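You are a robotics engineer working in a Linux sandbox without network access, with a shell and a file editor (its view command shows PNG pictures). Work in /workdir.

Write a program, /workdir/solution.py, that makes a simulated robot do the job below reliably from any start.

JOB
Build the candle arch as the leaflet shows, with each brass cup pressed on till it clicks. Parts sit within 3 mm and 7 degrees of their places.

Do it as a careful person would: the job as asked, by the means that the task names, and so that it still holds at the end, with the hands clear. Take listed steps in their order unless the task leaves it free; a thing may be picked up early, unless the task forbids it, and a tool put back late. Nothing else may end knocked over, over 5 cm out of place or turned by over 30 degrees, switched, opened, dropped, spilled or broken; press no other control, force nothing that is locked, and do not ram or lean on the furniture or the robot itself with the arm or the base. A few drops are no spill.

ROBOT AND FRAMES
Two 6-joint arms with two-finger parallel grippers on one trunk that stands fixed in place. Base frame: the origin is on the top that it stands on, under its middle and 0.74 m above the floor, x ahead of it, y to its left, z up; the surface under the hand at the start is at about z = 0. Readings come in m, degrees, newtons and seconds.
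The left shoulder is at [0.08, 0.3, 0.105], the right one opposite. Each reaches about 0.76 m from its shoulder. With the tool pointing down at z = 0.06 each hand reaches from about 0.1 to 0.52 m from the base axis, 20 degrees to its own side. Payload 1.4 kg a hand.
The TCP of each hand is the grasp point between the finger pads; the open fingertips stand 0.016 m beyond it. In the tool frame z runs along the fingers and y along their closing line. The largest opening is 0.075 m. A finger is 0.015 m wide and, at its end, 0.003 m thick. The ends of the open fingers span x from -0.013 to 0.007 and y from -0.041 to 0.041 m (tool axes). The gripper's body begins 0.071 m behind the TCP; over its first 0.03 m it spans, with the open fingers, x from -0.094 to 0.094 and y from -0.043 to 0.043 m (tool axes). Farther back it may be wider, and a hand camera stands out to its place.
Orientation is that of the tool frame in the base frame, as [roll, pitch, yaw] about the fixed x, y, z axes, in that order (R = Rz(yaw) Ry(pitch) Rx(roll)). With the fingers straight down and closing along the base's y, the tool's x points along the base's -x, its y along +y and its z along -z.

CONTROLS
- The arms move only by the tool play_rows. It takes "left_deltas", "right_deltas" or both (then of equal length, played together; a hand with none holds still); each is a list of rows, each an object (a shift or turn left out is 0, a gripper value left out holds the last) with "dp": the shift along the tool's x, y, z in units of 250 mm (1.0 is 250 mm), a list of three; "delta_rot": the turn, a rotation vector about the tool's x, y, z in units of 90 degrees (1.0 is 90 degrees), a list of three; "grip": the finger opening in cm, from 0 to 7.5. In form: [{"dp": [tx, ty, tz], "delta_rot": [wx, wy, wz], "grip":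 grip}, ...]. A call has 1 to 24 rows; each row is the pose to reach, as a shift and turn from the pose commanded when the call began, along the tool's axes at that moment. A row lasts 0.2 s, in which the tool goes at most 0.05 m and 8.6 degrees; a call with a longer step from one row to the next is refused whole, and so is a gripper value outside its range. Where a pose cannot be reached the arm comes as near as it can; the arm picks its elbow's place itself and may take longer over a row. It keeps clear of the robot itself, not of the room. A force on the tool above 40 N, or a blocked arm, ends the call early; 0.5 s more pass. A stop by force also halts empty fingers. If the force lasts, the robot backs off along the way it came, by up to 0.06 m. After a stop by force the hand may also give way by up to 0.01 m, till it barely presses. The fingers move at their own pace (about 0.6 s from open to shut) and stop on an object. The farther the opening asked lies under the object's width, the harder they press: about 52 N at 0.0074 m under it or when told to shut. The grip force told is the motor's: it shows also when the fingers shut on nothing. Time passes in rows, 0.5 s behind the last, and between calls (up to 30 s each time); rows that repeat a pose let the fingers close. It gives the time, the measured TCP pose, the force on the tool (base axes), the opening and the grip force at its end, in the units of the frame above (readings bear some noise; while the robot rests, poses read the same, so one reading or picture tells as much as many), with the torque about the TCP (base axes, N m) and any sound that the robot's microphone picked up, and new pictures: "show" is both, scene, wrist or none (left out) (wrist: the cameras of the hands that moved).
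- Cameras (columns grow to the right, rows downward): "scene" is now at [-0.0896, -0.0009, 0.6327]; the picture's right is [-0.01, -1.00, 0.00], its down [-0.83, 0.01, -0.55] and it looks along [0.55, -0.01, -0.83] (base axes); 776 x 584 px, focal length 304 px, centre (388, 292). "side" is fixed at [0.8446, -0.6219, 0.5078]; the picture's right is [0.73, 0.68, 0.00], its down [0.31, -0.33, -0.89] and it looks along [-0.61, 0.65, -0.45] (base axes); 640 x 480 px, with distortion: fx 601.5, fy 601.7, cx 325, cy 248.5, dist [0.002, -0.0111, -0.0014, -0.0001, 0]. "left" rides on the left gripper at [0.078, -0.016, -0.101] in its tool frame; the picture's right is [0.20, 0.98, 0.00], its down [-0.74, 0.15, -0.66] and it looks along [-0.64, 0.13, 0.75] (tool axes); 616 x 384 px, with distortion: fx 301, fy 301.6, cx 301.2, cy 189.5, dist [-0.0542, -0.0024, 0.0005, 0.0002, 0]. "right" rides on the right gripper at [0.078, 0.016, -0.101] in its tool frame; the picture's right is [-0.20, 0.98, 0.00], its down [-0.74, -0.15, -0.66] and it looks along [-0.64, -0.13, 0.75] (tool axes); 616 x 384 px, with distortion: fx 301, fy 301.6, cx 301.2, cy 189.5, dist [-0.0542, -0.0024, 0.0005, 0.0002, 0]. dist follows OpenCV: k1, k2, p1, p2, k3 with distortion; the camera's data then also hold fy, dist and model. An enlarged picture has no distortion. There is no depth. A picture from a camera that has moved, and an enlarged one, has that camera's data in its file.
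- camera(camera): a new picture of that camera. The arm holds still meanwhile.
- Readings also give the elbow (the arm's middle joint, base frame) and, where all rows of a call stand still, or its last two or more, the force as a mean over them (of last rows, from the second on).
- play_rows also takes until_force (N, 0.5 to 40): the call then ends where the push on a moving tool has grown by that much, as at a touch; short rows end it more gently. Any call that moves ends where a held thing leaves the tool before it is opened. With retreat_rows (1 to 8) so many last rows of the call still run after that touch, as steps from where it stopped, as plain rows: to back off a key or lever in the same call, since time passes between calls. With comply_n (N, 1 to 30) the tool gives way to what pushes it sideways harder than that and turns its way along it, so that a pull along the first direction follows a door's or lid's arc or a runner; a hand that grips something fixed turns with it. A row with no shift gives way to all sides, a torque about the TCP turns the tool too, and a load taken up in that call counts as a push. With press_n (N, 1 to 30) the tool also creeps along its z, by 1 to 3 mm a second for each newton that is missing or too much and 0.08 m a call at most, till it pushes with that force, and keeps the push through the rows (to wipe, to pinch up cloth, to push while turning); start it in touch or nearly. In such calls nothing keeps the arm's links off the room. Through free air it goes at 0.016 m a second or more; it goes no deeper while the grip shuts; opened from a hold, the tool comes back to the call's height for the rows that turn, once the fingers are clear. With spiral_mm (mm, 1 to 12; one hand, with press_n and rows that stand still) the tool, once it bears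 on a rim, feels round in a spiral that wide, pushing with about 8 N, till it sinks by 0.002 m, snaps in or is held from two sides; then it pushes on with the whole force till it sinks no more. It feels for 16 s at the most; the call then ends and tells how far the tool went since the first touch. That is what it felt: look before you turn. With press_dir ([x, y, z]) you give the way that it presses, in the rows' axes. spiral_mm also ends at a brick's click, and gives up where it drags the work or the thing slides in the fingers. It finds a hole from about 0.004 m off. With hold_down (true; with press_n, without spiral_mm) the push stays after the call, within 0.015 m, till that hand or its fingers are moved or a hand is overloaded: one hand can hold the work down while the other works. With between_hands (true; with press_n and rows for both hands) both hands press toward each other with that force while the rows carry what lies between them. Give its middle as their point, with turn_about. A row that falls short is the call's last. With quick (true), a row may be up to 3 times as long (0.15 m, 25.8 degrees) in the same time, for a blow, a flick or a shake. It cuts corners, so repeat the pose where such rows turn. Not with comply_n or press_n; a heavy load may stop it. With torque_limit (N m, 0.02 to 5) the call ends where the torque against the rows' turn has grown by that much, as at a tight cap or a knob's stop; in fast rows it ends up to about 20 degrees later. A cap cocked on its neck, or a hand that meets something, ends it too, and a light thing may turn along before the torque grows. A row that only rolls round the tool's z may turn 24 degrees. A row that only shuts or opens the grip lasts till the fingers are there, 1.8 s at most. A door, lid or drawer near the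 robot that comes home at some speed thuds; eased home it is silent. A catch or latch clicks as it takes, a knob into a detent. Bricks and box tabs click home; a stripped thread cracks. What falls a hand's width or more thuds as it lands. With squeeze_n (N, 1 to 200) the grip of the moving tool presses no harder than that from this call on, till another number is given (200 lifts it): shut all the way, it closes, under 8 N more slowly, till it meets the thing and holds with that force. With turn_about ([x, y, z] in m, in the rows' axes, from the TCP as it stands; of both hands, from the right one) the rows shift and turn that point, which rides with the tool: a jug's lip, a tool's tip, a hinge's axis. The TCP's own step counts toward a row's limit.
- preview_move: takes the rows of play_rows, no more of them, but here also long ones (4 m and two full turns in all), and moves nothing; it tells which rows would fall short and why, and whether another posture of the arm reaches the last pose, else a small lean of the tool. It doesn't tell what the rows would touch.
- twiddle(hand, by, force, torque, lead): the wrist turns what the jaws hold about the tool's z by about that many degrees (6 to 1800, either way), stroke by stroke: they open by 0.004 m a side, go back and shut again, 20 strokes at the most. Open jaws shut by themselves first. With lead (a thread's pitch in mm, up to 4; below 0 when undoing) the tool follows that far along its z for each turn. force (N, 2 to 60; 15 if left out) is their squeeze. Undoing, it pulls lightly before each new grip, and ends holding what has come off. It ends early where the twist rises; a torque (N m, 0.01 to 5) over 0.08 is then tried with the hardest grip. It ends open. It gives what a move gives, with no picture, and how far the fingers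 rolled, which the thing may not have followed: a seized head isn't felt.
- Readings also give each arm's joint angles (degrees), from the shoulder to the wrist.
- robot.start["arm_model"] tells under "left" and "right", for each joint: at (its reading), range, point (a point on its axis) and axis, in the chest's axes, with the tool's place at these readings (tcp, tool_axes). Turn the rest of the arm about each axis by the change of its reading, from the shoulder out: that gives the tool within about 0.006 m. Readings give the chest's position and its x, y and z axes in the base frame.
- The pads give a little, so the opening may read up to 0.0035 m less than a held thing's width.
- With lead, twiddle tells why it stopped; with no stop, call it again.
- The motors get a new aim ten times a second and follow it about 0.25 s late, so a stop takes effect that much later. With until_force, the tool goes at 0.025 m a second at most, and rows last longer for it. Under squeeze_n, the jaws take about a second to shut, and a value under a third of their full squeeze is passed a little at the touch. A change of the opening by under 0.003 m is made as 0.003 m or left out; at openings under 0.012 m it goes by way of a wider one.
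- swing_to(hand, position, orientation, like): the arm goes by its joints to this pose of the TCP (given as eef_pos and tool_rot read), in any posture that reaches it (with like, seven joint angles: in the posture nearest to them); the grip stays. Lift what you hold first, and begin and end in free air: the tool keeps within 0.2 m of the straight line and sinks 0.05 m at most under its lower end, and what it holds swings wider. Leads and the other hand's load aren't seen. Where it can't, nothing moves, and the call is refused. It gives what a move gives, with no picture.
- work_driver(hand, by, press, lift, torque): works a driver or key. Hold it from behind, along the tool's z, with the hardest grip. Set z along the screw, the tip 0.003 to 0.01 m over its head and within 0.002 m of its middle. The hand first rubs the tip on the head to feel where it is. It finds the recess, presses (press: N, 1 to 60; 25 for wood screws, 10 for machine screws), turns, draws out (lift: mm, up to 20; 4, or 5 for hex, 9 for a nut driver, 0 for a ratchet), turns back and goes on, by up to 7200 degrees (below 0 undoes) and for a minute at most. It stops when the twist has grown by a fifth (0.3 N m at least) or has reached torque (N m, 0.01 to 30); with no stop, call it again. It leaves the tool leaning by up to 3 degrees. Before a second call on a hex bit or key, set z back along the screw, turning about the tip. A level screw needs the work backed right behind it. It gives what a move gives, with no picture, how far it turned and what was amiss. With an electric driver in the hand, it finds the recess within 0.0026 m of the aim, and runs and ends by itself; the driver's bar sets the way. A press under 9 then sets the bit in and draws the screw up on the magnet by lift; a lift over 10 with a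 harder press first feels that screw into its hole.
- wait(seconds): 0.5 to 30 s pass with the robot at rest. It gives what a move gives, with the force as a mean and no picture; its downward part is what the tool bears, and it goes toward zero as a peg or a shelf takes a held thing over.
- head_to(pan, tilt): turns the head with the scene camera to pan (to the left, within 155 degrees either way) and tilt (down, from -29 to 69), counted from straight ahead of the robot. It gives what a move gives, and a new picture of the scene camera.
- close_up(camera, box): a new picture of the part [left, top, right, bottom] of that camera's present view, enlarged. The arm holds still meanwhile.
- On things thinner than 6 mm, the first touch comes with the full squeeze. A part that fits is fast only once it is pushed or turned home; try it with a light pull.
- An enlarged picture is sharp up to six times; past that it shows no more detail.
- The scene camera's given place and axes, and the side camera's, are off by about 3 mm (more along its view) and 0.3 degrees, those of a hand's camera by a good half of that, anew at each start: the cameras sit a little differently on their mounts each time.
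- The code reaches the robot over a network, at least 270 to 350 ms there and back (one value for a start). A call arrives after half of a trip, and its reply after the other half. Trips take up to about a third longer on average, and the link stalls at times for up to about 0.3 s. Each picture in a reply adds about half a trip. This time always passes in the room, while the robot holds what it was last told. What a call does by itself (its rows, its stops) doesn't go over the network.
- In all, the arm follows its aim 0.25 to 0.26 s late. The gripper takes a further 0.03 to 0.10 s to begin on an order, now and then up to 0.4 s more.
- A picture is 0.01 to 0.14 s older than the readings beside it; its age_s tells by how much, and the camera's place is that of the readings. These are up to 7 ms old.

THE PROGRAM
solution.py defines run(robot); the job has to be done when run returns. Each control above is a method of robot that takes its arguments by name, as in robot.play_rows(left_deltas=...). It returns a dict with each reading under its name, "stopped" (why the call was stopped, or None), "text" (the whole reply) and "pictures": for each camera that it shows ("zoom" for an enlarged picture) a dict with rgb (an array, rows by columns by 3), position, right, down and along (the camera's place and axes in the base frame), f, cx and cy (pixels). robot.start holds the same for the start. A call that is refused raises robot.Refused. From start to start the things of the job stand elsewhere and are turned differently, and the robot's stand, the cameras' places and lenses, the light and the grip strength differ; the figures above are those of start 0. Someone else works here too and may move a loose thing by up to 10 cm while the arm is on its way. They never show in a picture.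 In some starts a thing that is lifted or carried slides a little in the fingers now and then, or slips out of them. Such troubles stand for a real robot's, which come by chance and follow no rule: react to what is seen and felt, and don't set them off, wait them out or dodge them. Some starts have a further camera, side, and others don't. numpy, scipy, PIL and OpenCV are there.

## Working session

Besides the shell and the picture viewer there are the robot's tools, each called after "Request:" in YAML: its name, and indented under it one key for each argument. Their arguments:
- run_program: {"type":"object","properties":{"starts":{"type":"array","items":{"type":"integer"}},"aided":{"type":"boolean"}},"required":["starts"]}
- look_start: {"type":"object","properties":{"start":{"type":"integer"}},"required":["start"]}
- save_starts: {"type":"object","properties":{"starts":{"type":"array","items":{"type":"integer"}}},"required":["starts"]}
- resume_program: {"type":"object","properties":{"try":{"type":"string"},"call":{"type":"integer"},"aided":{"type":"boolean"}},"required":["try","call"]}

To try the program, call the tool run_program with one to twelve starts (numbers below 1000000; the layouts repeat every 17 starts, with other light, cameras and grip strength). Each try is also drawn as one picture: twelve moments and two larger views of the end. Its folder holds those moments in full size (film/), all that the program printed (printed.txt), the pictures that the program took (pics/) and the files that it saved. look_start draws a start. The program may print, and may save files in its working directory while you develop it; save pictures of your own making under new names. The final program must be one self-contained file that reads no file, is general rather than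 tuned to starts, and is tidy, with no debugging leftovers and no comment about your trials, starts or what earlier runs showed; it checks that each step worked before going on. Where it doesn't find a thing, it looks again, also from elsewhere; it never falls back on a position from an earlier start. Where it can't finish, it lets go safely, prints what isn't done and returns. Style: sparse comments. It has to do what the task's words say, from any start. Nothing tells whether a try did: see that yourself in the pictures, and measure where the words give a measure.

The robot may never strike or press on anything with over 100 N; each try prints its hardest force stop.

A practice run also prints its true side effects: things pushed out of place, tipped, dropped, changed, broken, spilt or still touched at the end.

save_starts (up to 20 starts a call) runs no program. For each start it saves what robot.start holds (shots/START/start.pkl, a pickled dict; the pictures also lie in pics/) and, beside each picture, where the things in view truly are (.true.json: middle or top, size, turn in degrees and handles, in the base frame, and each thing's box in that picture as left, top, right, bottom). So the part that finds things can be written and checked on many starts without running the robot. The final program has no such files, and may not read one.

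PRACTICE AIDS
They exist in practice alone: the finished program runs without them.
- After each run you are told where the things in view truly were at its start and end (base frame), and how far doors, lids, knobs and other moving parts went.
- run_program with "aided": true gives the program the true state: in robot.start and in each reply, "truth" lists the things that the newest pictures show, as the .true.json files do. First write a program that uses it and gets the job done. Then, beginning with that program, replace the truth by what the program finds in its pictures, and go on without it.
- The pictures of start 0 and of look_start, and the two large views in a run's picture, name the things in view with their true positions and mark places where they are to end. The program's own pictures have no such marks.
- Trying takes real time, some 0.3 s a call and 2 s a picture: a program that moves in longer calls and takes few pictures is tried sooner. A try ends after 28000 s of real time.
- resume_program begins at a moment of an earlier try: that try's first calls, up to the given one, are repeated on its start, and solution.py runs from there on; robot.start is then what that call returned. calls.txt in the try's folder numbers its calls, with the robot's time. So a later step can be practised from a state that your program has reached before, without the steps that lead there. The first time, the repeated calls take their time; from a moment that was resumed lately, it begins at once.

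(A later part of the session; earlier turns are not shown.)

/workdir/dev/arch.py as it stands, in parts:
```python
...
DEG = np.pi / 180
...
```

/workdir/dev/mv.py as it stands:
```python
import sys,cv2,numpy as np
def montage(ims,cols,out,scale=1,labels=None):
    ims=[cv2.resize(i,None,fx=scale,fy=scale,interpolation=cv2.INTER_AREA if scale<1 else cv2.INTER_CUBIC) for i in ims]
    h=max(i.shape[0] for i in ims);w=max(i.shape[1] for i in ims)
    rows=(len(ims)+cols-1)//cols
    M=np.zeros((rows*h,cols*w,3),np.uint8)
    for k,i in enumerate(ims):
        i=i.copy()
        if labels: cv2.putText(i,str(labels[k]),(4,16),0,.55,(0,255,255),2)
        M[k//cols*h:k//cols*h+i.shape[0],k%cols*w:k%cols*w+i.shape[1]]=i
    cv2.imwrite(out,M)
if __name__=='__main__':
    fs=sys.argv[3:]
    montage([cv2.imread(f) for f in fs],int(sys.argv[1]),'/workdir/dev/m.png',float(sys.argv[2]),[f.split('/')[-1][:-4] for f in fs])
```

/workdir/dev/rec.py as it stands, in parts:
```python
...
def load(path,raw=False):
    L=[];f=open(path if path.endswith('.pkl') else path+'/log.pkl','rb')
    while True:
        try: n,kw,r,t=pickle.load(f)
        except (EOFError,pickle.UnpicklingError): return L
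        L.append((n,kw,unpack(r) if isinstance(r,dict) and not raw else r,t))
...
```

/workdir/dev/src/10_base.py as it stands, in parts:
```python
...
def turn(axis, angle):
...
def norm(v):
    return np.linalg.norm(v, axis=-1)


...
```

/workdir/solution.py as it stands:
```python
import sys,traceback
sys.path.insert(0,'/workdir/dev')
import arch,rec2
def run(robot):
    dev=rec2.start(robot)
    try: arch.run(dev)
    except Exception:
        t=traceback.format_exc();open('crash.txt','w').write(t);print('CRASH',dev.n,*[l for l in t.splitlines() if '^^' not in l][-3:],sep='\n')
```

```bash
cd /workdir; cat dev/src/20_things.py dev/src/10_base.py
```

```text
# ---------------------------------------------------------------- shapes

def turned(*profile, x=0, y=0):
    a = np.arange(24) * 15 * DEG
    return np.vstack([np.c_[x + r * np.cos(a), y + r * np.sin(a), np.full(24, z)] for r, z in profile])


def block(x, y, length, width, *heights):
    u, v, z = grid(np.linspace(-.5, .5, 2 + int(length // 40)), np.linspace(-.5, .5, 2 + int(width // 40)), heights)
    return np.c_[x + u * length, y + v * width, z]


def plate(outline):
    return np.array([(x, y, z) for x, z in outline for y in (-6, 6)], float)


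def solid(points):
    """Middle, half sizes and corner radius of the box or cylinder around the points."""
    middle, half = (points.max(0) + points.min(0)) / 2, np.ptp(points, axis=0) / 2
    radius = half[0] * (norm((points - middle)[:, :2]).max() < half[0] + .1)
    return middle, half - (radius, radius, 0), radius


class Shape:
    """Convex pieces, each with a colour. Flat pieces hide nothing.

    A part can rest at the tilts in `rests`, and be gripped at each (height, width, spin) in `grips`.
    """

    def __init__(self, name, colour, pieces, flat=(), rests=(), grips=(), spins=36):
        self.name, self.colour, self.flat = name, colour, len(flat)
        self.pieces = list(flat) + [piece if isinstance(piece, tuple) else (colour, piece) for piece in pieces]
        self.points = np.vstack([points for _, points in self.pieces])
        self.height = self.points[:, 2].max()
        self.size = norm(self.points - (0, 0, self.height / 2)).max()
        self.solids = [solid(points) for colour, points in self.pieces if colour not in ('hole', 'bore')]
        self.balls = np.array([(*middle[:2], z, half[:2].max() + radius) for middle, half, radius in self.solids
                               for z in np.linspace(middle[2] - half[2], middle[2] + half[2], 2 + int(half[2] / 8))])
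        self.rests, self.grips = np.array(rests) * DEG, grips
        self.spins = turn(Z, np.arange(spins) * 2 * np.pi / spins)


def column(name, n, heights):
    return Shape(f'{name} column', 'red', [('beech', turned((4.5, 0), (6, 3), (6, 16))),
                                           turned((11, 16), (11, 20.5), (7.8, 22.5)),
                                           turned((7.8, 22.5), (11, 29), (11, n - 19), (7.8, n - 13)),
                                           turned((7.8, n - 13), (11, n - 11), (11, n - 7)),
                                           ('beech', turned((4.5, n - 7), (4.5, n - 2), (3.2, n)))],
                 rests=(0, 90), grips=[(height, 22, 0) for height in (*heights, n - 10, 22)])


def star_pieces():
    a = np.arange(12) * 36 * DEG
    r = np.where(np.arange(12) % 2, 12, 24)
    rim = np.c_[r * np.sin(a), 38 + r * np.cos(a)]
    return [TAB, plate([(-3.8, 16), (3.8, 16), (-3.8, 28), (3.8, 28)])] + \
        [plate([(0, 38), *rim[k:k + 3]]) for k in range(1, 10, 2)]


def heart_pieces():
    a = np.arange(16) * 22.5 * DEG
    lobe = [(0, 18), (8, 18), *np.c_[10.5 + 10.5 * np.cos(a), 41.5 + 10.5 * np.sin(a)]]
    return [TAB, plate([(-8, 16), (8, 16), (-8, 20), (8, 20)]), plate(lobe), plate(lobe) * (-1, 1, 1)]


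TAB = np.vstack([block(0, 0, 13, 9, 0), block(0, 0, 16, 12, 3, 16)])
SHORT, MEDIUM, TALL = column('short', 54, (33, 39)), column('medium', 78, (45, 57, 34)), column('tall', 104, (62, 82, 42))
COLUMNS = SHORT, MEDIUM, TALL
STAR = Shape('star', 'yellow', star_pieces(), rests=(0, 90), grips=[(36, 12, 0), (45.4, 45.7, 90)], spins=2)
HEART = Shape('heart', 'white', heart_pieces(), rests=(0, 90), grips=[(33, 12, 0), (41.5, 42, 90)], spins=2)
CUP = Shape('cup', 'brass', [('wall', turned((10, 0), (10, 9))), turned((20, 9), (20, 10.5)),
                             ('wall', turned((13, 10.5), (13, 27))), ('bore', turned((10.5, 27)))],
            rests=(0, 48, 113, 180), grips=[(20, 26, 0), (22.5, 26, 0), (2.5, 20, 0)])
CANDLE = Shape('candle', 'white', [turned((8.5, 0), (10, 3), (10, 76), (7, 81), (2, 84))],
               rests=(0, 90), grips=[(height, 20, 0) for height in (48, 64, 34, 16)])
KIT = {STAR: 1, HEART: 2, SHORT: 2, MEDIUM: 2, TALL: 1, CUP: 5, CANDLE: 5}

FOOT_TOP, TRAY_TOP, SAUCER_TOP = 28, 8, 10.5
HOLES = [(x, 17) for x in (-120, 120, -60, 60, 0)]
SLOTS = [(x, -27) for x in (0, -90, 90)]
FOOT = Shape('foot', 'green', [], [('green', block(0, 0, 310, 90, 3, FOOT_TOP))]
             + [('hole', turned((6.2, FOOT_TOP), x=x, y=y)) for x, y in HOLES]
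             + [('hole', block(x, y, 16.6, 12.6, FOOT_TOP)) for x, y in SLOTS])

COLUMN_HOLDERS = [(0, 0), (-85, 0), (85, 0), (-45, 68), (45, 68)]
PLATE_HOLDERS = [(-80, -68), (0, -68), (80, -68)]
CANDLE_HOLDERS = [(x, 70) for x in (-96, -48, 0, 48, 96)]
CUP_PEGS = [(-42, -5), (42, -5), (-82, -72), (0, -72), (82, -72)]
SLAB = [('slate', block(0, 0, 240, 210, 0, TRAY_TOP))]
WOOD_TRAY = Shape('wood tray', 'slate', [
    piece for x, y in COLUMN_HOLDERS for piece in (block(x, y, 24, 24, 8, 21), ('hole', turned((7, 21), x=x, y=y)))] + [
    piece for x, y in PLATE_HOLDERS for piece in (block(x, y, 28, 24, 8, 21), ('hole', block(x, y, 18, 14, 21)))], SLAB)
CANDLE_TRAY = Shape('candle tray', 'slate', [
    piece for x, y in CANDLE_HOLDERS for piece in (block(x, y, 32, 32, 8, 25), ('hole', turned((11, 25), x=x, y=y)))] + [
    ('beech', turned((4, 8), (4, 14), (3, 15), x=x, y=y)) for x, y in CUP_PEGS], SLAB)
STOCK = {WOOD_TRAY: list(zip((HEART, STAR, HEART, TALL), PLATE_HOLDERS + COLUMN_HOLDERS)),
         CANDLE_TRAY: [(CANDLE, holder) for holder in CANDLE_HOLDERS]}

LEAFLET_LEAN = turn(Y, 32 * DEG)
LEAFLET = Shape('leaflet', 'other', [block(14, 0, 36, 435, -4, 150, 308)])
BASKET = Shape('basket', 'other', [block(0, 0, 274, 178, 0, 80), block(0, 0, 210, 130, 80, 108)])
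POLE = Shape('pole', 'robot', [turned((25, 0), (25, 320)), turned((55, -10), (55, 40))])
PLINTH = Shape('plinth', 'robot', [turned((42, 0), (42, 145)), block(0, 0, 76, 204, 0, 6)])
UPPER_ARM = Shape('upper arm', 'robot', [block(0, 0, 76, 76, -30, 130, 300)])
FOREARM = Shape('forearm', 'robot', [block(125, 0, 320, 76, 20, 100)])
WRIST = Shape('wrist', 'robot', [block(20, 0, 120, 76, -80, 80)])
PALM = Shape('palm', 'robot', [block(-42, 0, 102, 120, -60, -110)])
CAMERA = Shape('camera', 'robot', [block(62, 0, 72, 72, -84, -124)])
FINGER_CUTS = [[(x, y, z) for x in (back, 8.1) for y in (inner, outer)] for z, inner, outer, back in (
    (13.6, -.45, 1.75, -3.9), (1.6, -.25, 3.9, -15.8), (-13.9, .55, 6.7, -29.5), (-48, 3.4, 21, -63), (-57, 3.2, 24, -69))]
FINGERS = {side: Shape('finger', 'robot', [np.vstack(FINGER_CUTS[k:k + 3]) * (1, side, 1) for k in range(3)]) for side in (1, -1)}


# ---------------------------------------------------------------- things

class Unknown:
    """Small errors to be estimated, with their expected sizes."""

    def __init__(self, *sigma):
        self.sigma = np.array(sigma, float)
        self.value = np.zeros(len(sigma))


def wobble(side, up, tip, spin):
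    return Unknown(side, side, up, tip * DEG, tip * DEG, spin * DEG)


class Body:
    """A pose, given in the frame of its parent, with an error that may be estimated."""

    def __init__(self, base, error=None, parent=None):
        self.put(base, error, parent)

    def put(self, base, error=None, parent=None):
        self.base, self.error, self.parent = base, error or wobble(0, 0, 0, 0), parent

    def expect(self, error):
        """Keeps the present estimate, with a fresh error."""
        self.put(self.local, error, self.parent)

    @property
    def local(self):
        return nudged(self.base, self.error.value)

    @property
    def pose(self):
        return self.parent.pose @ self.local if self.parent else self.local

    @property
    def unknowns(self):
        return [self.error] + (self.parent.unknowns if self.parent else [])


class Thing(Body):
    """A shape at a pose. Its lowest `sunk` mm are hidden in a seat."""

    def __init__(self, shape, base, error=None, parent=None, sunk=0):
        super().__init__(base, error, parent)
        self.shape, self.sunk = shape, sunk

    @property
    def middle(self):
        return point(self.pose, z=self.shape.height / 2)

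    @property
    def top(self):
        return carry(self.pose, self.shape.points)[:, 2].max()


def clearance(balls, things, far=40):
    """For each row of balls (x, y, z, radius), the least distance to the things."""
    flat, room = balls.reshape(-1, 4), np.full(balls[..., 0].size, float(far))
    for thing in things:
        low = np.flatnonzero(flat[:, 2] - flat[:, 3] < thing.top + far)
        near = low[norm(flat[low, :3] - thing.middle) < thing.shape.size + flat[low, 3] + far]
        local = carry(inverse(thing.pose), flat[near, :3])
        for middle, half, radius in thing.shape.solids if len(near) else ():
            x, y, z = (abs(local - middle) - half).T
            side = np.hypot(np.maximum(x, 0), np.maximum(y, 0)) - radius
            room[near] = np.minimum(room[near], np.hypot(np.maximum(side, 0), np.maximum(z, 0)) - flat[near, 3])
    return room.reshape(balls.shape[:-1]).min(-1)


def carry_balls(pose, balls):
    centres = carry(pose, balls[..., :3])
    return np.concatenate([centres, np.broadcast_to(balls[..., 3:], centres.shape[:-1] + (1,))], -1)
"""Builds the candle arch. Lengths are in mm, angles in radians, poses are 4x4 matrices."""
from contextlib import suppress

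import cv2
import numpy as np
from scipy.spatial.transform import Rotation

DEG = np.pi / 180
X, Y, Z = range(3)


class Trouble(Exception):
    """A step that did not work out."""


# ---------------------------------------------------------------- poses

def turn(axis, angle):
    angle = np.asarray(angle, float)
    pose = np.tile(np.eye(4), angle.shape + (1, 1))
    i, j = (axis + 1) % 3, (axis + 2) % 3
    pose[..., i, i] = pose[..., j, j] = np.cos(angle)
    pose[..., j, i] = np.sin(angle)
    pose[..., i, j] = -np.sin(angle)
    return pose


def shift(x=0, y=0, z=0):
    place = np.stack(np.broadcast_arrays(x, y, z), -1)
    pose = np.tile(np.eye(4), place.shape[:-1] + (1, 1))
    pose[..., :3, 3] = place
    return pose


def frame(axes, place):
    pose = shift(*place)
    u, _, v = np.linalg.svd(axes)
    pose[:3, :3] = u @ v
    return pose


def inverse(pose):
    return np.linalg.inv(pose)


def carry(pose, points):
    return np.asarray(points) @ np.swapaxes(pose[..., :3, :3], -1, -2) + pose[..., None, :3, 3]


def point(pose, x=0, y=0, z=0):
    return pose[..., :3, :] @ np.array([x, y, z, 1.])


def nudged(pose, step):
    """The pose shifted by step[:3] and turned by step[3:] about its own origin, in outer axes."""
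    pose = pose.copy()
    pose[:3, :3] = cv2.Rodrigues(np.array(step[3:], float))[0] @ pose[:3, :3]
    pose[:3, 3] += step[:3]
    return pose


def offset(a, b):
    """The step that nudges pose a to pose b."""
    spin = Rotation.from_matrix(b[..., :3, :3] @ np.swapaxes(a[..., :3, :3], -1, -2)).as_rotvec()
    return np.concatenate([b[..., :3, 3] - a[..., :3, 3], spin], -1)


def norm(v):
    return np.linalg.norm(v, axis=-1)


def unit(v):
    return v / (norm(v)[..., None] + 1e-12)


def grid(*axes):
    return [a.ravel() for a in np.meshgrid(*axes, indexing='ij')]


def heading(pose, axis=X):
    return np.arctan2(pose[..., 1, axis], pose[..., 0, axis])


def lean(pose):
    return np.arccos(np.clip(pose[..., 2, 2], -1, 1))


def raised(pose, height):
    return shift(z=height) @ pose


# ---------------------------------------------------------------- kinematics, in the frame of an arm's base

JOINT_AXES = (Z, Y, Y, Y, Z, X)
LINKS = ((0, 0, 0), (20, 0, 104.9), (0, 0, 264), (245, 0, 60), (74, 0, 0), (0, 0, 0))
FLANGE = shift(166.3, 0, -44) @ turn(Y, 90 * DEG)
LIMITS = np.array([[-147, -87, -68, -88, -88, -118], [147, 117, 83, 88, 88, 118]]) * DEG
DOWN = turn(Y, np.pi)


def chain(q):
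    """Frames of the six joints and of the tool."""
    frames, pose = [], np.eye(4)
    for j, link in enumerate(LINKS):
        pose = pose @ shift(*link) @ turn(JOINT_AXES[j], q[..., j])
        frames.append(pose)
    return frames + [pose @ FLANGE]


def solve(tool):
    """Joint angles for tool poses; nan where the wrist is out of reach."""
    wrist = tool @ inverse(FLANGE)
    x, y, z = np.moveaxis(wrist[..., :3, 3], -1, 0)
    yaw = np.arctan2(y, x)
    w = turn(Z, -yaw) @ wrist
    pitch = np.arctan2(-w[..., 2, 0], w[..., 0, 0])
    out = np.hypot(x, y) - LINKS[1][0] - LINKS[4][0] * np.cos(pitch)
    up = z - LINKS[1][2] + LINKS[4][0] * np.sin(pitch)
    upper, fore, span = LINKS[2][2], np.hypot(LINKS[3][0], LINKS[3][2]), np.hypot(out, up)
    with np.errstate(invalid='ignore'):
        shoulder = np.arctan2(out, up) - np.arccos((upper ** 2 + span ** 2 - fore ** 2) / (2 * upper * span))
        elbow = np.arccos((span ** 2 - upper ** 2 - fore ** 2) / (2 * upper * fore))
    elbow = elbow - np.arctan2(LINKS[3][0], LINKS[3][2])
    return np.stack([yaw, shoulder, elbow, pitch - shoulder - elbow, np.arcsin(np.clip(w[..., 1, 0], -1, 1)),
                     np.arctan2(-w[..., 1, 2], w[..., 1, 1])], -1)


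def jacobian(frames, at):
    """How a point on the tool moves with each joint."""
    return np.array([np.cross(f[:3, axis], at - f[:3, 3]) for f, axis in zip(frames, JOINT_AXES)]).T
```

```bash
cd /workdir; export OMP_NUM_THREADS=1 OPENBLAS_NUM_THREADS=1; cd dev; python3 - <<'E'
from tools import *
L=load('../runs/020_start132',raw=True)
for i in list(range(470,478))+list(range(540,548)):
    n,k,r,t=L[i]
    print(i,n,r.get('time'),[(x['name'][:9],np.round(np.array(x['centre'])*1000,1).tolist(),x.get('tilt'),x.get('yaw')) for x in r.get('truth',[]) if 'foot' in x['name'] or 'cup' in x['name'] or 'tall' in x['name'] or 'medium' in x['name']])
print(L[543][2]['truth'][0])
E
```

```text
470 play_rows 795.9 [('candle ar', [348.0, -26.0, 14.0], 0, -103.0), ('medium co', [352.0, -88.0, 51.0], 0, -162.0), ('tall colu', [365.0, -29.0, 64.0], 0, -143.0), ('medium co', [378.0, 29.0, 51.0], 0, -20.0), ('brass can', [378.0, 29.0, 98.0], 0, 102.0), ('brass can', [156.0, -318.0, 14.0], 0, -33.0)]
471 play_rows 797.9 [('candle ar', [348.0, -26.0, 14.0], 0, -103.0), ('medium co', [352.0, -88.0, 51.0], 0, -162.0), ('tall colu', [365.0, -29.0, 64.0], 0, -143.0), ('medium co', [378.0, 29.0, 51.0], 0, -20.0), ('brass can', [378.0, 29.0, 98.0], 0, 102.0), ('brass can', [156.0, -318.0, 14.0], 0, -33.0)]
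472 play_rows 798.9 [('candle ar', [348.0, -26.0, 14.0], 0, -103.0), ('medium co', [352.0, -88.0, 51.0], 0, -162.0), ('tall colu', [365.0, -29.0, 64.0], 0, -143.0), ('medium co', [379.0, 27.0, 52.0], 4, -20.0), ('brass can', [382.0, 25.0, 98.0], 4, 100.0), ('brass can', [156.0, -318.0, 14.0], 0, -33.0)]
473 play_rows 800.5 [('candle ar', [348.0, -26.0, 14.0], 0, -103.0), ('medium co', [352.0, -88.0, 51.0], 0, -162.0), ('tall colu', [365.0, -29.0, 64.0], 0, -143.0), ('medium co', [382.0, 24.0, 53.0], 11, -21.0), ('brass can', [388.0, 17.0, 98.0], 10, 102.0), ('brass can', [156.0, -318.0, 14.0], 0, -33.0)]
474 wait 802.8 [('candle ar', [348.0, -26.0, 14.0], 0, -103.0), ('medium co', [352.0, -88.0, 51.0], 0, -162.0), ('tall colu', [365.0, -29.0, 64.0], 0, -143.0), ('medium co', [382.0, 24.0, 53.0], 11, -21.0), ('brass can', [388.0, 17.0, 98.0], 10, 102.0), ('brass can', [156.0, -318.0, 14.0], 0, -33.0)]
475 play_rows 804.2 [('candle ar', [348.0, -26.0, 14.0], 0, -103.0), ('medium co', [352.0, -88.0, 51.0], 0, -162.0), ('tall colu', [365.0, -29.0, 64.0], 0, -143.0), ('medium co', [381.0, 24.0, 53.0], 12, -20.0), ('brass can', [386.0, 16.0, 99.0], 10, 107.0), ('brass can', [156.0, -318.0, 14.0], 0, -33.0)]
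476 play_rows 805.8 [('candle ar', [348.0, -26.0, 14.0], 0, -103.0), ('medium co', [352.0, -88.0, 51.0], 0, -162.0), ('tall colu', [365.0, -29.0, 64.0], 0, -143.0), ('medium co', [380.0, 26.0, 53.0], 6, -22.0), ('brass can', [383.0, 22.0, 100.0], 6, 109.0), ('brass can', [156.0, -318.0, 14.0], 0, -33.0)]
477 play_rows 811.4 [('candle ar', [348.0, -26.0, 14.0], 0, -103.0), ('medium co', [352.0, -88.0, 51.0], 0, -162.0), ('tall colu', [365.0, -29.0, 64.0], 0, -143.0), ('medium co', [380.0, 27.0, 53.0], 5, -22.0), ('brass can', [383.0, 23.0, 100.0], 5, 109.0), ('brass can', [156.0, -318.0, 14.0], 0, -33.0)]
540 close_up None [('candle ar', [348.0, -25.0, 14.0], 0, -103.0), ('medium co', [352.0, -88.0, 51.0], 0, -162.0), ('tall colu', [364.0, -29.0, 64.0], 0, -143.0), ('medium co', [378.0, 29.0, 51.0], 0, -39.0), ('brass can', [378.0, 29.0, 97.0], 0, 20.0), ('brass can', [156.0, -318.0, 14.0], 0, -33.0)]
541 play_rows 922.8 [('candle ar', [348.0, -25.0, 14.0], 0, -103.0), ('medium co', [352.0, -88.0, 51.0], 0, -162.0), ('tall colu', [364.0, -29.0, 64.0], 0, -143.0), ('medium co', [378.0, 29.0, 51.0], 0, -39.0), ('brass can', [378.0, 29.0, 97.0], 0, 20.0), ('brass can', [156.0, -318.0, 14.0], 0, -33.0)]
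542 play_rows 923.8 [('candle ar', [348.0, -25.0, 14.0], 0, -103.0), ('medium co', [352.0, -88.0, 51.0], 0, -162.0), ('tall colu', [364.0, -29.0, 64.0], 0, -143.0), ('medium co', [378.0, 29.0, 51.0], 0, -39.0), ('brass can', [378.0, 29.0, 97.0], 0, 20.0), ('brass can', [156.0, -318.0, 14.0], 0, -33.0)]
543 play_rows 925.2 [('candle ar', [351.0, 21.0, 14.0], 0, -101.0), ('medium co', [357.0, -41.0, 51.0], 0, -179.0), ('tall colu', [417.0, 6.0, 27.0], 111, -87.0), ('medium co', [379.0, 77.0, 51.0], 0, -38.0), ('brass can', [378.0, 77.0, 97.0], 0, 21.0), ('brass can', [156.0, -318.0, 14.0], 0, -33.0)]
544 play_rows 926.4 [('candle ar', [351.0, 21.0, 14.0], 0, -101.0), ('medium co', [357.0, -41.0, 51.0], 0, -179.0), ('tall colu', [447.0, 20.0, 11.0], 90, 8.0), ('medium co', [379.0, 77.0, 51.0], 0, -38.0), ('brass can', [379.0, 77.0, 97.0], 0, 21.0), ('brass can', [156.0, -318.0, 14.0], 0, -33.0)]
545 play_rows 927.8 [('candle ar', [351.0, 21.0, 14.0], 0, -101.0), ('medium co', [357.0, -41.0, 51.0], 0, -179.0), ('tall colu', [447.0, 20.0, 11.0], 90, 8.0), ('medium co', [379.0, 77.0, 51.0], 0, -38.0), ('brass can', [379.0, 77.0, 97.0], 0, 21.0), ('brass can', [156.0, -318.0, 14.0], 0, -33.0)]
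546 camera None [('candle ar', [351.0, 21.0, 14.0], 0, -101.0), ('medium co', [357.0, -41.0, 51.0], 0, -179.0), ('tall colu', [447.0, 20.0, 11.0], 90, 8.0), ('medium co', [379.0, 77.0, 51.0], 0, -38.0), ('brass can', [379.0, 77.0, 97.0], 0, 21.0), ('brass can', [156.0, -318.0, 14.0], 0, -33.0)]
547 close_up None [('candle ar', [351.0, 21.0, 14.0], 0, -101.0), ('medium co', [357.0, -41.0, 51.0], 0, -179.0), ('tall colu', [447.0, 20.0, 11.0], 90, 8.0), ('medium co', [379.0, 77.0, 51.0], 0, -38.0), ('brass can', [379.0, 77.0, 97.0], 0, 21.0), ('brass can', [156.0, -318.0, 14.0], 0, -33.0)]
{'name': 'candle arch foot', 'centre': [0.351, 0.021, 0.014], 'size': [0.31, 0.09, 0.028], 'yaw': -101.0, 'tilt': 0, 'foot_top_z': [0.0, 0.028]}
```

```bash
cd /workdir; export OMP_NUM_THREADS=1 OPENBLAS_NUM_THREADS=1; cd dev; cat > footjumps.py <<'E'
from tools import *
for run in sorted(sum([glob.glob(f'../runs/{a}*') for a in sys.argv[1:]],[])):
    try: L=load(run,raw=True)
    except Exception as e: continue
    last=None
    for i,(n,k,r,t) in enumerate(L):
        if not isinstance(r,dict): continue
        F=[x for x in r.get('truth',[]) if 'foot' in x['name']]
        if not F: continue
        c=np.array(F[0]['centre'])*1000
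        if last is not None and norm(c-last[0])>2.5:
            h='left' if 'left_deltas' in k else 'right'
            print(run[8:],i,n,(c-last[0]).round(),'in foot',((c-last[0])@turn(Z,last[1]*DEG)[:3,:3]).round(),'yaw',F[0]['yaw']-last[1],'tilt',F[0]['tilt'],'gap',r.get(h+'_finger_gap'),(r.get('stopped') or '')[:90],r.get('heard',''))
        last=c,F[0]['yaw']
E
python3 footjumps.py 012 013 014 015 016 017 019 020
```

```text
012_start5 264 play_rows [-2. -4.  0.] in foot [ 4. -2.  0.] yaw 1.0 tilt 0 gap 0.0243  
013_start109 174 play_rows [-6.  7.  0.] in foot [-7. -6.  0.] yaw -1.0 tilt 0 gap 0.021  
013_start109 286 play_rows [-3.  0.  0.] in foot [ 0. -3.  0.] yaw -1.0 tilt 0 gap 0.0241 stopped in row 5 (left hand): the force on the tool passed its limit at 79 N (the readings 
020_start132 543 play_rows [ 3. 46.  0.] in foot [-45.  -7.   0.] yaw 2.0 tilt 0 gap 0.0305  
```

```bash
cd /workdir; cat dev/src/30_view.py dev/src/40_fit.py
```

```text
# ---------------------------------------------------------------- pictures

def ramp(value, zero, one):
    return np.clip((value - zero) / (one - zero), 0, 1)


def sample(image, uv):
    flat = uv.reshape(-1, 2).astype(np.float32)
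    rows = np.resize(flat, (len(flat) // 4096 + 1, min(4096, max(1, len(flat))), 2))
    values = cv2.remap(image, rows, None, cv2.INTER_LINEAR, borderMode=cv2.BORDER_REPLICATE)
    return values.reshape((-1,) + image.shape[2:])[:len(flat)].reshape(uv.shape[:-1] + image.shape[2:])


def colour_maps(rgb):
    """How much each pixel looks like each material, judged against the wood of the table."""
    r, g, b = np.log(cv2.GaussianBlur(rgb.astype(np.float32), (0, 0), .8) + 8).transpose(2, 0, 1)
    warm, gold = r - g, g - b
    wood = (abs(warm - .3) < .14) & (abs(gold - .38) < .17) & (r > 4.4)
    if wood.mean() > .04:
        cast = np.clip((.29, .37) - np.percentile([warm[wood], gold[wood]], 60, axis=1), -.04, .04)
        warm, gold, r = warm + cast[0], gold + cast[1], r + 5.2 - np.median(r[wood])
    red, brass, pale = ramp(warm - gold, .1, .5), ramp(gold, .55, .9), ramp(warm + gold, .55, .35)
    maps = {'red': red, 'brass': brass, 'yellow': ramp(gold, .5, .8), 'hole': g / -.6, 'robot': r / -.6,
            'green': ramp(warm, .2, -.12), 'slate': ramp(warm + gold, .5, .15) * ramp(r, 5.3, 5.05),
            'white': pale * ramp(r + 1.5 * np.clip(warm + gold, 0, .25), 4.8, 5.05) * ramp(warm, -.12, -.04),
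            'beech': ramp(warm + gold, .15, .35) * (1 - red) * (1 - brass), 'wood': (1 - pale) * (1 - red) * (1 - brass)}
    maps = {colour: image.astype(np.float16) for colour, image in maps.items()}
    return dict(maps, wall=maps['brass'], bore=maps['brass'])


class View(Body):
    """A picture without distortion. `cover` holds the robot's own parts in it."""

    def __init__(self, picture, base, error, parent=None, cover=()):
        super().__init__(base, error, parent)
        self.cover = list(cover)
        self.f, self.centre = picture['f'], np.array([picture['cx'], picture['cy']])
        self.rgb = picture['rgb']
        if 'dist' in picture:
            lens = np.array([[self.f, 0, self.centre[0]], [0, picture['fy'], self.centre[1]], [0, 0, 1]])
            ideal = lens.copy()
            ideal[1, 1] = self.f
            self.rgb = cv2.undistort(self.rgb, lens, np.array(picture['dist']), None, ideal)
        self.size = np.array(self.rgb.shape[1::-1])
        self.light = cv2.GaussianBlur((self.rgb.astype(np.float32) / 255) ** 2.2, (0, 0), .7)
        self.maps = colour_maps(self.rgb)

    def pixels(self, local):
        return local[..., :2] / np.maximum(local[..., 2:], 1) * self.f + self.centre

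    def project(self, points):
        return self.pixels(carry(inverse(self.pose), points))

    def looks(self, colour, uv):
        u, v = np.moveaxis(np.clip(uv + .5, 0, self.size - 1).astype(int), -1, 0)
        return self.maps[colour][v, u].astype(np.float32)

    def contrast(self, colour, uv, across):
        return np.clip(self.looks(colour, uv - across) - self.looks(colour, uv + across), 0, 1)

    def shows(self, uv, margin=2):
        return ((uv >= margin) & (uv <= self.size - 1 - margin)).all(-1)

    def ground(self, uv, z=0):
        pose = self.pose
        rays = np.c_[(uv - self.centre) / self.f, np.ones(len(uv))] @ pose[:3, :3].T
        return pose[:3, 3] + rays * ((z - pose[2, 3]) / np.minimum(rays[:, 2:], -1e-3))


class Drawing:
    """The things as a view should show them, painted piece by piece from far to near."""

    def __init__(self, view, things):
        eye, back = view.pose[:3, 3], inverse(view.pose)
        self.view, self.pieces = view, []
        for thing in list(things) + view.cover:
            pose = thing.pose
            to_camera, to_world, level = back @ pose, shift(*-eye) @ pose, (eye - pose[:3, 3]) @ pose[:3, 2]
            for k, (colour, points) in enumerate(thing.shape.pieces):
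                if thing.sunk:
                    if points[:, 2].max() <= thing.sunk:
                        continue
                    points = np.maximum(points, (-np.inf, -np.inf, thing.sunk))
                middle = points.mean(0)
                x, y, z = to_world[:3, :3] @ ((0, 0, thing.shape.height / 2) if thing.shape in KIT else middle) + to_world[:3, 3]
                far = np.hypot(x, y) + .2 * abs(z) + abs(middle[2] - level) / 1000
                if k < thing.shape.flat:
                    far = 1e5 - 100 * points[:, 2].max() - k
                local = points @ to_camera[:3, :3].T + to_camera[:3, 3]
                ahead = local[:, 2] > 8
                uv = view.pixels(local[ahead]).astype(np.float32)
                if len(uv) > 2 and (uv.max(0) > 0).all() and (uv.min(0) < view.size).all():
                    hull = cv2.convexHull(uv, returnPoints=False).ravel()
                    self.pieces.append((-far if colour != 'robot' else 0, thing, colour, points[ahead][hull], uv[hull]))
        self.pieces.sort(key=lambda piece: piece[0])
        self.index = np.full(view.size[::-1], -1, np.int16)
        for k, piece in enumerate(self.pieces):
            cv2.fillConvexPoly(self.index, (piece[4] * 16).astype(np.int32), k, shift=4)

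    def mask(self, test):
        return np.array([test(piece[1], piece[2]) for piece in self.pieces] + [False])[self.index]

    def edges(self, things):
        """Visible points on the outlines of the things, where the colour changes."""
        view, found = self.view, {}
        colours = np.array([piece[2] for piece in self.pieces] + [''])
        for k, (_, thing, colour, points, uv) in enumerate(self.pieces):
            if thing not in things:
                continue
            run = np.roll(uv, -1, 0) - uv
            way = np.r_[0, np.cumsum(np.minimum(norm(run), 600))]
            count = int(np.clip(way[-1] / 3, 8, 160 if colour in ('green', 'slate') else 50))
            side, share = np.divmod(np.interp((np.arange(count) + .5) * way[-1] / count, way, np.arange(len(way))), 1)
            side = side.astype(int)
            at = points[side] + share[:, None] * (np.roll(points, -1, 0) - points)[side]
            normal, seen = unit(run[side, ::-1] * (1, -1)), view.project(carry(thing.pose, at))
            u, v = np.clip(seen + .5 + normal * np.array([-1.5, 2.5])[:, None, None], 0, view.size - 1).astype(int).T
            inner, outer = self.index[v, u].T
            keep = view.shows(seen, 5) & (colours[inner] == colour) & (colours[outer] != colour) & (outer < k)
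            found.setdefault((thing, colour), []).append(np.c_[at, normal][keep])
        found = {key: np.vstack(rows) for key, rows in found.items()}
        return [Outline(view, *key, rows[:, :3], rows[:, 3:]) for key, rows in found.items() if len(rows)]


class Outline:
    """Edge points of one colour on one thing in one view."""

    def __init__(self, view, thing, colour, points, normal):
        self.view, self.thing, self.colour, self.normal = view, thing, colour, normal
        eye, pose = view.pose, thing.pose
        world = carry(pose, points)
        local = carry(inverse(eye), world)
        self.uv, self.scale = view.pixels(local), view.f / local[:, 2]
        flow = (eye[:3, :2].T - (local[:, :2] / local[:, 2:])[..., None] * eye[:3, 2]) * self.scale[:, None, None]
        self.flows = {thing: np.concatenate([flow, np.cross((world - pose[:3, 3])[:, None], flow)], -1),
                      view: -np.concatenate([flow, np.cross((world - eye[:3, 3])[:, None], flow)], -1)}

    def match(self, reach):
        """How many pixels out the real edge lies, and how sure that is."""
        view, normal = self.view, self.normal[:, None]
        reach = np.maximum(2.5, reach * self.scale)[:, None]
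        steps = np.arange(-np.ceil(reach.max()) - 2, np.ceil(reach.max()) + 2.1, .5)
        line = self.uv[:, None] + normal * steps[:, None]
        profile = sum(sample(view.light, line + k * normal[..., ::-1] * (1, -1)) for k in (-1, 0, 1)) / 3
        slope = norm(profile[:, 3:] - profile[:, :-3]) / (norm(profile).mean(1, keepdims=True) + .01)
        steps, line = steps[1:-2] + .25, line[:, 1:-2] + normal / 4
        right = view.contrast(self.colour, line, 2.2 * normal) + .3 * (self.colour in ('beech', 'white', 'wall', 'bore'))
        peak = (slope >= np.roll(slope, 1, 1)) & (slope > np.roll(slope, -1, 1)) & (abs(steps) <= reach)
        score = peak * ramp(slope, .04, .14) * ramp(right, .12, .45)
        rows, best = np.arange(len(line)), (score * np.sqrt(slope) * np.exp(-(steps / reach) ** 2)).argmax(1)
        best = np.clip(best, 1, len(steps) - 2)
        before, top, after = (slope[rows, best + k] for k in (-1, 0, 1))
        miss = steps[best] + np.clip((before - after) / np.minimum(before - 2 * top + after, -1e-6) / 4, -.5, .5)
        return miss, score[rows, best]
# ---------------------------------------------------------------- fitting

RANDOM = np.random.default_rng(0)


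def climb(score, seeds, spread, rounds=5, count=400, shrink=.6):
    """Random search around the best seeds so far. Gives the best point and its score."""
    spread, values = np.array(spread, float), score(seeds)
    for _ in range(rounds):
        best = np.argsort(-values)[:8]
        tries = seeds[RANDOM.choice(best, count)] + RANDOM.normal(size=(count, len(spread))) * spread
        seeds, values = np.vstack([seeds[best], tries]), np.r_[values[best], score(tries)]
        spread *= shrink
    return seeds[values.argmax()], values.max()


class Fit:
    """Adjusts unknowns until the outlines of the things lie on the edges in the views."""

    def __init__(self, views, things, unknowns, others=()):
        self.views, self.things = views, things
        self.scene = [thing for thing in dict.fromkeys([*things, *others]) if thing.shape.colour != 'robot']
        self.free = [(u, k) for u in dict.fromkeys(unknowns) for k in np.flatnonzero(u.sigma)]
        self.support, self.spread = {}, None

    def value(self):
        return np.array([u.value[k] / u.sigma[k] for u, k in self.free])

    def step(self, change):
        for (u, k), amount in zip(self.free, change):
            u.value[k] += amount * u.sigma[k]

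    def basis(self, body):
        pose, unknowns, basis = body.pose, body.unknowns, np.zeros((6, len(self.free)))
        for column, (u, k) in enumerate(self.free):
            if u in unknowns:
                u.value[k] += .01 * u.sigma[k]
                basis[:, column] = offset(pose, body.pose) / .01
                u.value[k] -= .01 * u.sigma[k]
        return basis

    def outlines(self):
        """Each outline, with the pixels that its points move for each unknown."""
        outlines = [o for view in self.views for o in Drawing(view, self.scene).edges(self.things)]
        bases = {body: self.basis(body) for body in {body for o in outlines for body in o.flows}}
        return [(o, sum(flow @ bases[body] for body, flow in o.flows.items())) for o in outlines]

    def search(self, *widths):
        """Coarse search, with edges taken as that many mm wide in turn."""
        spread = 1.
        for width in widths:
            outlines = self.outlines()
            thin, value = 1 + sum(len(o.uv) for o, _ in outlines) // 700, self.value()

            def score(changes):
                total = -.002 * ((value + changes) ** 2).sum(1)
                for o, flow in outlines:
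                    uv = o.uv[::thin] + np.einsum('nik,ck->cni', flow[::thin], changes, optimize=True)
                    across = (o.normal * np.maximum(2, width * o.scale)[:, None])[::thin]
                    total += o.view.contrast(o.colour, uv, across).sum(1) * thin / points
                return total
            points = sum(len(o.uv) for o, _ in outlines)
            seeds = np.vstack([0 * value, RANDOM.normal(size=(900, len(value))) * spread])
            self.step(climb(score, seeds, [spread / 2.5] * len(value), 3, 300)[0])
            spread /= 3
        return self

    def refine(self, *reaches):
        """Least squares, looking for each edge within that many mm in turn."""
        for reach in reaches:
            outlines = self.outlines()
            self.support = {}
            if not outlines:
                break
            slope = np.vstack([np.einsum('ni,nik->nk', o.normal, flow) for o, flow in outlines])
            miss, sure = np.hstack([o.match(reach) for o, _ in outlines])
            scale = np.hstack([o.scale for o, _ in outlines])
            noise, slack = np.hypot(1, .45 * scale), np.hypot(.9, .4 * reach * scale)
            value, change = self.value(), np.zeros(len(self.free))
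            for _ in range(6):
                weight = sure / (1 + ((miss - slope @ change) / slack) ** 2) ** 2
                pull = slope.T * (weight / noise ** 2)
                self.spread = np.linalg.inv(pull @ slope + np.eye(len(value)))
                change = self.spread @ (pull @ miss - value)
            self.step(change)
            close = sure * (abs(miss - slope @ change) < np.hypot(1.3, .6 * scale))
            for (o, _), hits in zip(outlines, np.split(close, np.cumsum([len(o.uv) for o, _ in outlines]))):
                self.support[o.view, o.thing, o.colour] = hits
        return self

    def hits(self, thing=None, view=None, colour=None):
        return np.hstack([[]] + [hits for key, hits in self.support.items()
                                 if all(a is None or a == b for a, b in zip((view, thing, colour), key))])

    def share(self, *which, **named):
        """The share of the expected edge points that was found."""
        hits = self.hits(*which, **named)
        return hits.sum() / (len(hits) + 4)

    def denies(self, thing):
        """Whether the thing should be in sight, and no view shows it."""
        hits = [self.hits(thing, view) for view in self.views]
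        return sum(map(len, hits)) > 15 and all(h.sum() < .33 * (len(h) + 6) for h in hits)

    def doubt(self, body):
        basis = self.basis(body)
        return basis @ self.spread @ basis.T
```

```bash
cd /workdir; cat dev/src/60_world.py dev/ed.py dev/build.py
```

```text
# ---------------------------------------------------------------- finding things

def ring(length, width, z):
    points = block(0, 0, length, width, z)
    return points[(abs(points[:, 0]) > length / 2 - 1) | (abs(points[:, 1]) > width / 2 - 1)]


def on_leaflet(points):
    return carry(LEAFLET_LEAN @ shift(z=151) @ turn(Y, -90 * DEG), points)


TRAY_LOOKS = [('slate', 1, block(0, 0, 225, 195, 8)), ('wood', .7, ring(265, 235, 4))]
LOOKS = {FOOT: [('green', 1, block(0, 0, 290, 75, 28)), ('wood', 1, ring(345, 130, 12))],
         WOOD_TRAY: TRAY_LOOKS, CANDLE_TRAY: TRAY_LOOKS,
         LEAFLET: [('white', 1, on_leaflet(block(0, 0, 290, 413, 0))), ('white', 1, on_leaflet(ring(296, 419, 0))),
                   ('white', -1, on_leaflet(ring(320, 443, 0)))],
         BASKET: [('white', 1, ring(258, 160, 72)), ('yellow', 1, block(0, 0, 130, 70, 75)), ('white', -.5, ring(290, 192, 72)),
                  ('wood', -1, ring(258, 160, 72)), ('wood', .5, ring(290, 192, 72)), ('wood', -.5, ring(240, 145, 8))]}
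ENDS = {SHORT: 9, MEDIUM: 9, TALL: 9, CANDLE: -3}
NOWHERE = shift(-5000)
SPOTS = np.column_stack(grid(np.arange(-40, 660, 7.), np.arange(-760, 761, 7.), (10, 22, 40, 60)))
GOLD = 'brass', 'wall', 'bore', 'yellow'
ALIKE = {'brass': GOLD, 'yellow': GOLD, 'red': ('red',), 'white': ('white',)}


def locate(view, template, apart):
    """The best place on the table for a template of (colour, weight, points), away from the given things."""
    back = inverse(view.pose)

    def score(where):
        pose = shift(where[:, 0], where[:, 1]) @ turn(Z, where[:, 2])
        to_camera, total = back @ pose, 0
        for colour, weight, points in template:
            uv = view.pixels(carry(to_camera, points))
            total = total + weight * np.where(view.shows(uv), view.looks(colour, uv), .5).mean(1)
        for thing in apart:
            inside = abs(carry(inverse(thing.pose) @ pose, template[0][2])[..., :2]) < thing.shape.solids[0][1][:2]
            total = total - 3 * inside.all(-1).mean(1)
        return total
    seeds = np.column_stack(grid(np.arange(140, 660, 20), np.arange(-840, 841, 20), np.arange(-90, 90, 12) * DEG))
    (x, y, yaw), value = climb(score, seeds, (9, 9, 5 * DEG))
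    return shift(x, y) @ turn(Z, yaw), value


def evidence(view, colour, known):
    """Per pixel: 1 for the colour where no known thing explains it, -2 for another colour in plain sight."""
    drawing = Drawing(view, known)
    explained = drawing.mask(lambda thing, shown: shown in ALIKE[colour] + ('robot', 'other'))
    unsure = drawing.mask(lambda thing, shown: not thing.shape.flat) | (view.maps['white'] > .4)
    image = 3 * ramp(view.maps[colour].astype(np.float32), .1, .7) - 2
    image[unsure] = np.maximum(image[unsure], 0)
    image[cv2.dilate(explained.astype(np.uint8), np.ones((5, 5))) > 0] = 0
    u, v = np.meshgrid(*map(np.arange, view.size), sparse=True)
    x, y = (u - view.centre[0]) / view.f, (v - view.centre[1]) / view.f
    steep = -(x * view.pose[2, 0] + y * view.pose[2, 1] + view.pose[2, 2]) / np.sqrt(1 + x * x + y * y)
    return np.pad(image * ramp(steep, .35, .55), 1)


def weigh(images, points):
    """The evidence of all views for each point."""
    total = 0
    for view, image in images.items():
        u, v = np.moveaxis(np.clip(view.project(points) + 1.5, 0, view.size + 1).astype(int), -1, 0)
        total = total + image[v, u]
    return total


class World:
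    """What is known of the things on the table."""

    def __init__(self, arms):
        self.robot = [Thing(POLE, shift(40) @ turn(Y, -11.7 * DEG))] + [Thing(PLINTH, arm.home) for arm in arms]
        self.fixtures = {shape: Thing(shape, NOWHERE) for shape in LOOKS}
        self.parts = [Thing(shape, shift(x, y, TRAY_TOP), parent=self.fixtures[tray], sunk=tray.height - TRAY_TOP)
                      for tray in STOCK for shape, (x, y) in STOCK[tray]]

    @property
    def things(self):
        return list(self.fixtures.values()) + self.parts

    def obstacles(self, without=None):
        return [thing for thing in self.things + self.robot if thing is not without]

    def forget(self, part):
        self.parts = [other for other in self.parts if other is not part]

    def missing(self):
        return [shape for shape, count in KIT.items() if sum(part.shape is shape for part in self.parts) < count]

    def surplus(self, part):
        return not part.parent and sum(other.shape is part.shape for other in self.parts) > KIT[part.shape]

    def wanted(self, colour):
        """The shapes to look for in a colour. Columns are alike, so any length is tried while one is missing."""
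        if colour == 'red':
            return COLUMNS if sum(part.shape in COLUMNS for part in self.parts) < len(HOLES) else ()
        return [shape for shape in self.missing() if shape.colour == colour]

    def lost(self):
        return [thing for thing in self.fixtures.values() if thing.shape.flat and thing.base is NOWHERE]

    def floor(self, points):
        """The height of the table, tray or foot under each point."""
        height = np.zeros(points.shape[:-1])
        for thing in self.fixtures.values():
            if thing.shape.flat:
                middle, half, _ = thing.shape.solids[0]
                over = (abs(carry(inverse(thing.pose), points)[..., :2]) < half[:2]).all(-1)
                height[over] = middle[2] + half[2]
        return height

    def resting(self, shape, where):
        """Poses of a part with its middle at (x, y) and turned by (heading, tilt, spin), let down on what is below."""
        x, y, yaw, tilt, spin = where.T
        pose = shift(x, y) @ turn(Z, yaw) @ turn(X, tilt) @ turn(Z, spin) @ shift(z=-shape.height / 2)
        points = carry(pose, shape.points[::1 + len(shape.points) // 130])
        return raised(pose, (self.floor(points) - points[..., 2]).max(-1))

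    def sink(self, part):
        """Notes how deep a part stands in a hole."""
        rims = [carry(thing.pose, points).mean(0) - point(part.pose) for thing in self.things
                for colour, points in thing.shape.pieces if colour in ('hole', 'bore')]
        part.sunk = max([0] + [rim[2] for rim in rims if norm(rim[:2]) < 4 and rim[2] < 20 and lean(part.pose) < .2])

    def find_fixtures(self, scene, tiles):
        """Finds the foot, trays, leaflet and basket. What stands in them goes with them."""
        found = []
        for shape, thing in self.fixtures.items():
            if shape.flat:
                places = [locate(scene, LOOKS[shape], found)[0]]
                if shape is WOOD_TRAY:
                    places.append(locate(scene, LOOKS[shape], found + [Thing(shape, places[0])])[0])
                poses = [thing.pose] + [place @ turn(Z, angle) for place in places for angle in (0, np.pi)]
                tried = [self.try_fixture(thing, pose, tiles) for pose in poses]
                print('fixture', shape.name, np.round([t[1] for t in tried], 2))  #dbg
                pose, score = max(tried, key=lambda entry: entry[1])
            else:
                pose, score = locate(scene, LOOKS[shape], found)
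                print('fixture', shape.name, round(score, 2))  #dbg
                pose = pose @ LEAFLET_LEAN if shape is LEAFLET else pose
            thing.put(pose if score > .7 else NOWHERE, wobble(4, 0, 0, 1))
            found.append(thing)

    def try_fixture(self, thing, pose, views):
        thing.put(pose, wobble(6, 0, 0, 2))
        stock = [part for part in self.parts if part.parent is thing]
        fit = Fit(views, [thing] + stock, [thing.error], self.things).refine(6, 3, 1.5)
        marks = fit.share(thing, colour='hole') + fit.share(thing, colour='beech') + sum(map(fit.share, stock)) / 4
        return thing.pose, marks + fit.share(thing)

    def find_parts(self, views, seats):
        """Adds the missing parts that the views show, loose or in the open seats. Gives the places that want a closer look."""
        doubtful = []
        for colour in ALIKE:
            spots, refusals = np.vstack([SPOTS] + [point(seat.pose, z=seat.depth + 8) for seat in seats]), 0
            while refusals < 4 and (shapes := self.wanted(colour)):
                images = {view: evidence(view, colour, self.things) for view in views}
                weights = weigh(images, spots)
                if weights.max() < .7:
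                    break
                best = spots[weights.argmax()]
                blob = spots[(weights > .5 * weights.max()) & (norm(spots - best) < 50)]
                images = {view: images[view] for view in closest(views, best)}
                guesses = [guess for shape in shapes for guess in self.guesses(images, shape, blob)]
                guesses += [(max(guess[0] for guess in guesses), seat.shape, raised(seat.pose, height), True) for seat in seats
                            for height in (0, 6) if seat.shape in shapes and norm((point(seat.pose) - best)[:2]) < 40]
                share, part = self.best_guess(images, guesses)
                if share > .45:
                    self.parts.append(part)
                else:
                    spots, refusals = spots[norm((spots - best)[:, :2]) > 40], refusals + 1
                if share < .55 or lean(part.pose) > .15:
                    doubtful.append(part.middle)
        return doubtful

    def guesses(self, images, shape, blob):
        """Poses in which a shape best fills a blob of colour: one for each way to rest, and some leaning."""
        body = [np.vstack([points, (points + np.roll(points, 24, 0)) / 2]) for shown, points in shape.pieces if shown != 'beech']
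        body = np.vstack([.93 * points + .07 * points.mean(0) for points in body])
        body = body[np.linspace(0, len(body) - 1, 71).astype(int)]
        area = np.ptp(body, axis=0)[[0, 2]].prod() / 1000
        for low, high in [(rest, rest) for rest in shape.rests] + [(.2, .8), (.6, 1.9)]:
            def poses(where):
                x, y, yaw, tilt, spin, lift = where.T
                where = np.c_[x, y, yaw, np.clip(tilt, low, high), np.round(spin / np.pi * 2) * np.pi / 2]
                return raised(self.resting(shape, where), np.clip(lift, -6, 8) * (high > low))
            seeds = RANDOM.uniform((-15, -15, 0, low, 0, -4), (15, 15, 2 * np.pi, high, 1, 5), (700, 6))
            seeds[:, :2] += blob[RANDOM.choice(len(blob), 700), :2]
            where, value = climb(lambda where: weigh(images, carry(poses(where), body)).mean(1) * area,
                                 seeds, (5, 5, .4, .25, .2, 3), 7, 150, .7)
            yield value, shape, poses(where[None])[0], low == high

    def best_guess(self, images, guesses):
        """Fits the better guesses to the edges, both ways round, and jogs them while none fits well."""
        tried, best = [], max(guess[0] for guess in guesses)

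        def attempt(shape, pose, stable):
            part = Thing(shape, pose, wobble(3, .7, 1, 6) if stable else wobble(4, 3, 10, 10))
            self.sink(part)
            fit = Fit(list(images), [part], [part.error], self.things).refine(5, 3, 2, 1.2, 1)
            share = fit.share() * .75 + fit.share(colour='beech' if shape.colour == 'red' else None) * .25
            points = carry(part.pose, shape.points)
            buried = max(0, (self.floor(points) - points[:, 2]).max() - part.sunk - 1.5)
            tried.append(((fit.hits() - .3).sum() * (1 if stable else .85) / (1 + (buried / 3) ** 2), share, part))
            tried.sort(key=lambda entry: -entry[0])
            print('    fit', shape.name, part.middle.round(1), round(lean(part.pose) / DEG), round(heading(part.pose, Z) / DEG), round(fit.share(), 2), round(share, 2), round(buried, 1))  #dbg
        for value, shape, pose, stable in guesses:
            if value >= best - .3 * abs(best):
                attempt(shape, pose, stable)
                if lean(pose) > .3 and shape in ENDS:
                    attempt(shape, pose @ shift(z=shape.height + ENDS[shape]) @ turn(X, np.pi), stable)
        for _ in range(24):
            if not .25 < tried[0][1] < .58:
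                break
            part = tried[RANDOM.integers(min(4, len(tried)))][2]
            middle = shift(z=part.shape.height / 2)
            jog = RANDOM.normal(size=6) * np.repeat([2, 8 / part.shape.size], 3)
            attempt(part.shape, nudged(part.pose @ middle, jog) @ inverse(middle), False)
        print('   BEST', tried[0][2].shape.name, tried[0][2].middle.round(1), round(lean(tried[0][2].pose) / DEG), [(round(t[1], 2), round(t[0], 1), round(lean(t[2].pose) / DEG)) for t in tried[:4]], len(tried))  #dbg
        return tried[0][1:]


def closest(views, at, count=6):
    """The views that show a place largest and from well above."""
    showing = [view for view in views if view.shows(view.project([at]), 10)[0]]
    return sorted(showing, key=lambda view: norm(point(view.pose) - at) ** 2 / (view.pose[2, 3] - at[2]) / view.f)[:count]


def calibrate(arm, views, marks, others):
    """Finds how the arm's readings are off, from its views of known things."""
    seen = []
    for view in views:
        posture = view.parent
        posture.zero = Unknown(*np.array([1, 1, 1, 3, 2, 4]) * DEG)
        fit = Fit([view], marks, [posture.zero], others).search(14, 7, 3)
        if fit.refine(5, 3, 2, 1.2).share() > .45:
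            spread = fit.doubt(view) + np.diag([1, 1, 1, 2e-5, 2e-5, 2e-5])
            seen.append((view, view.pose, np.linalg.inv(np.linalg.cholesky(spread))))
        posture.zero = arm.zero
    fit, misses = Fit([], [], [arm.zero, arm.stand.error, arm.mount]), np.zeros(len(seen))
    for _ in range(8 if seen else 0):
        weights = [white / (1 + miss / 4) for (_, _, white), miss in zip(seen, misses)]
        slope = np.vstack([weight @ fit.basis(view) for (view, _, _), weight in zip(seen, weights)])
        miss = np.hstack([weight @ offset(view.pose, pose) for (view, pose, _), weight in zip(seen, weights)])
        fit.step(np.linalg.solve(slope.T @ slope + np.eye(len(fit.free)), slope.T @ miss - fit.value()))
        misses = [norm(white @ offset(view.pose, pose)) for view, pose, white in seen]
    print('calibrate', arm.hand, len(views), np.round(misses, 1), (arm.zero.value / DEG).round(1), arm.stand.error.value[:3].round(1))  #dbg
    return [view for (view, _, _), miss in zip(seen, misses) if miss < 7]
def sub(f,a,b):
    import glob
    p=glob.glob(f'/workdir/dev/src/{f}*')[0];s=open(p).read();assert s.count(a)==1,(f,s.count(a),a);open(p,'w').write(s.replace(a,b))
def between(f,a,b,new):
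    import glob
    p=glob.glob(f'/workdir/dev/src/{f}*')[0];s=open(p).read();assert s.count(a)==1,(f,s.count(a),a);i=s.index(a);j=s.index(b,i+1) if b else len(s);open(p,'w').write(s[:i]+new+s[j:])
import glob,sys
src='\n\n'.join(open(f).read().rstrip('\n')+'\n' for f in sorted(glob.glob('/workdir/dev/src/*.py')))
open('/workdir/dev/arch.py','w').write(src)
if 'final' in sys.argv:
    src=''.join(l for l in src.splitlines(True) if '#dbg' not in l)
    open('/workdir/solution.py','w').write(src)
print(src.count('\n'),'lines')
```

View /workdir/runs/020_start132/fit_c85.jpg

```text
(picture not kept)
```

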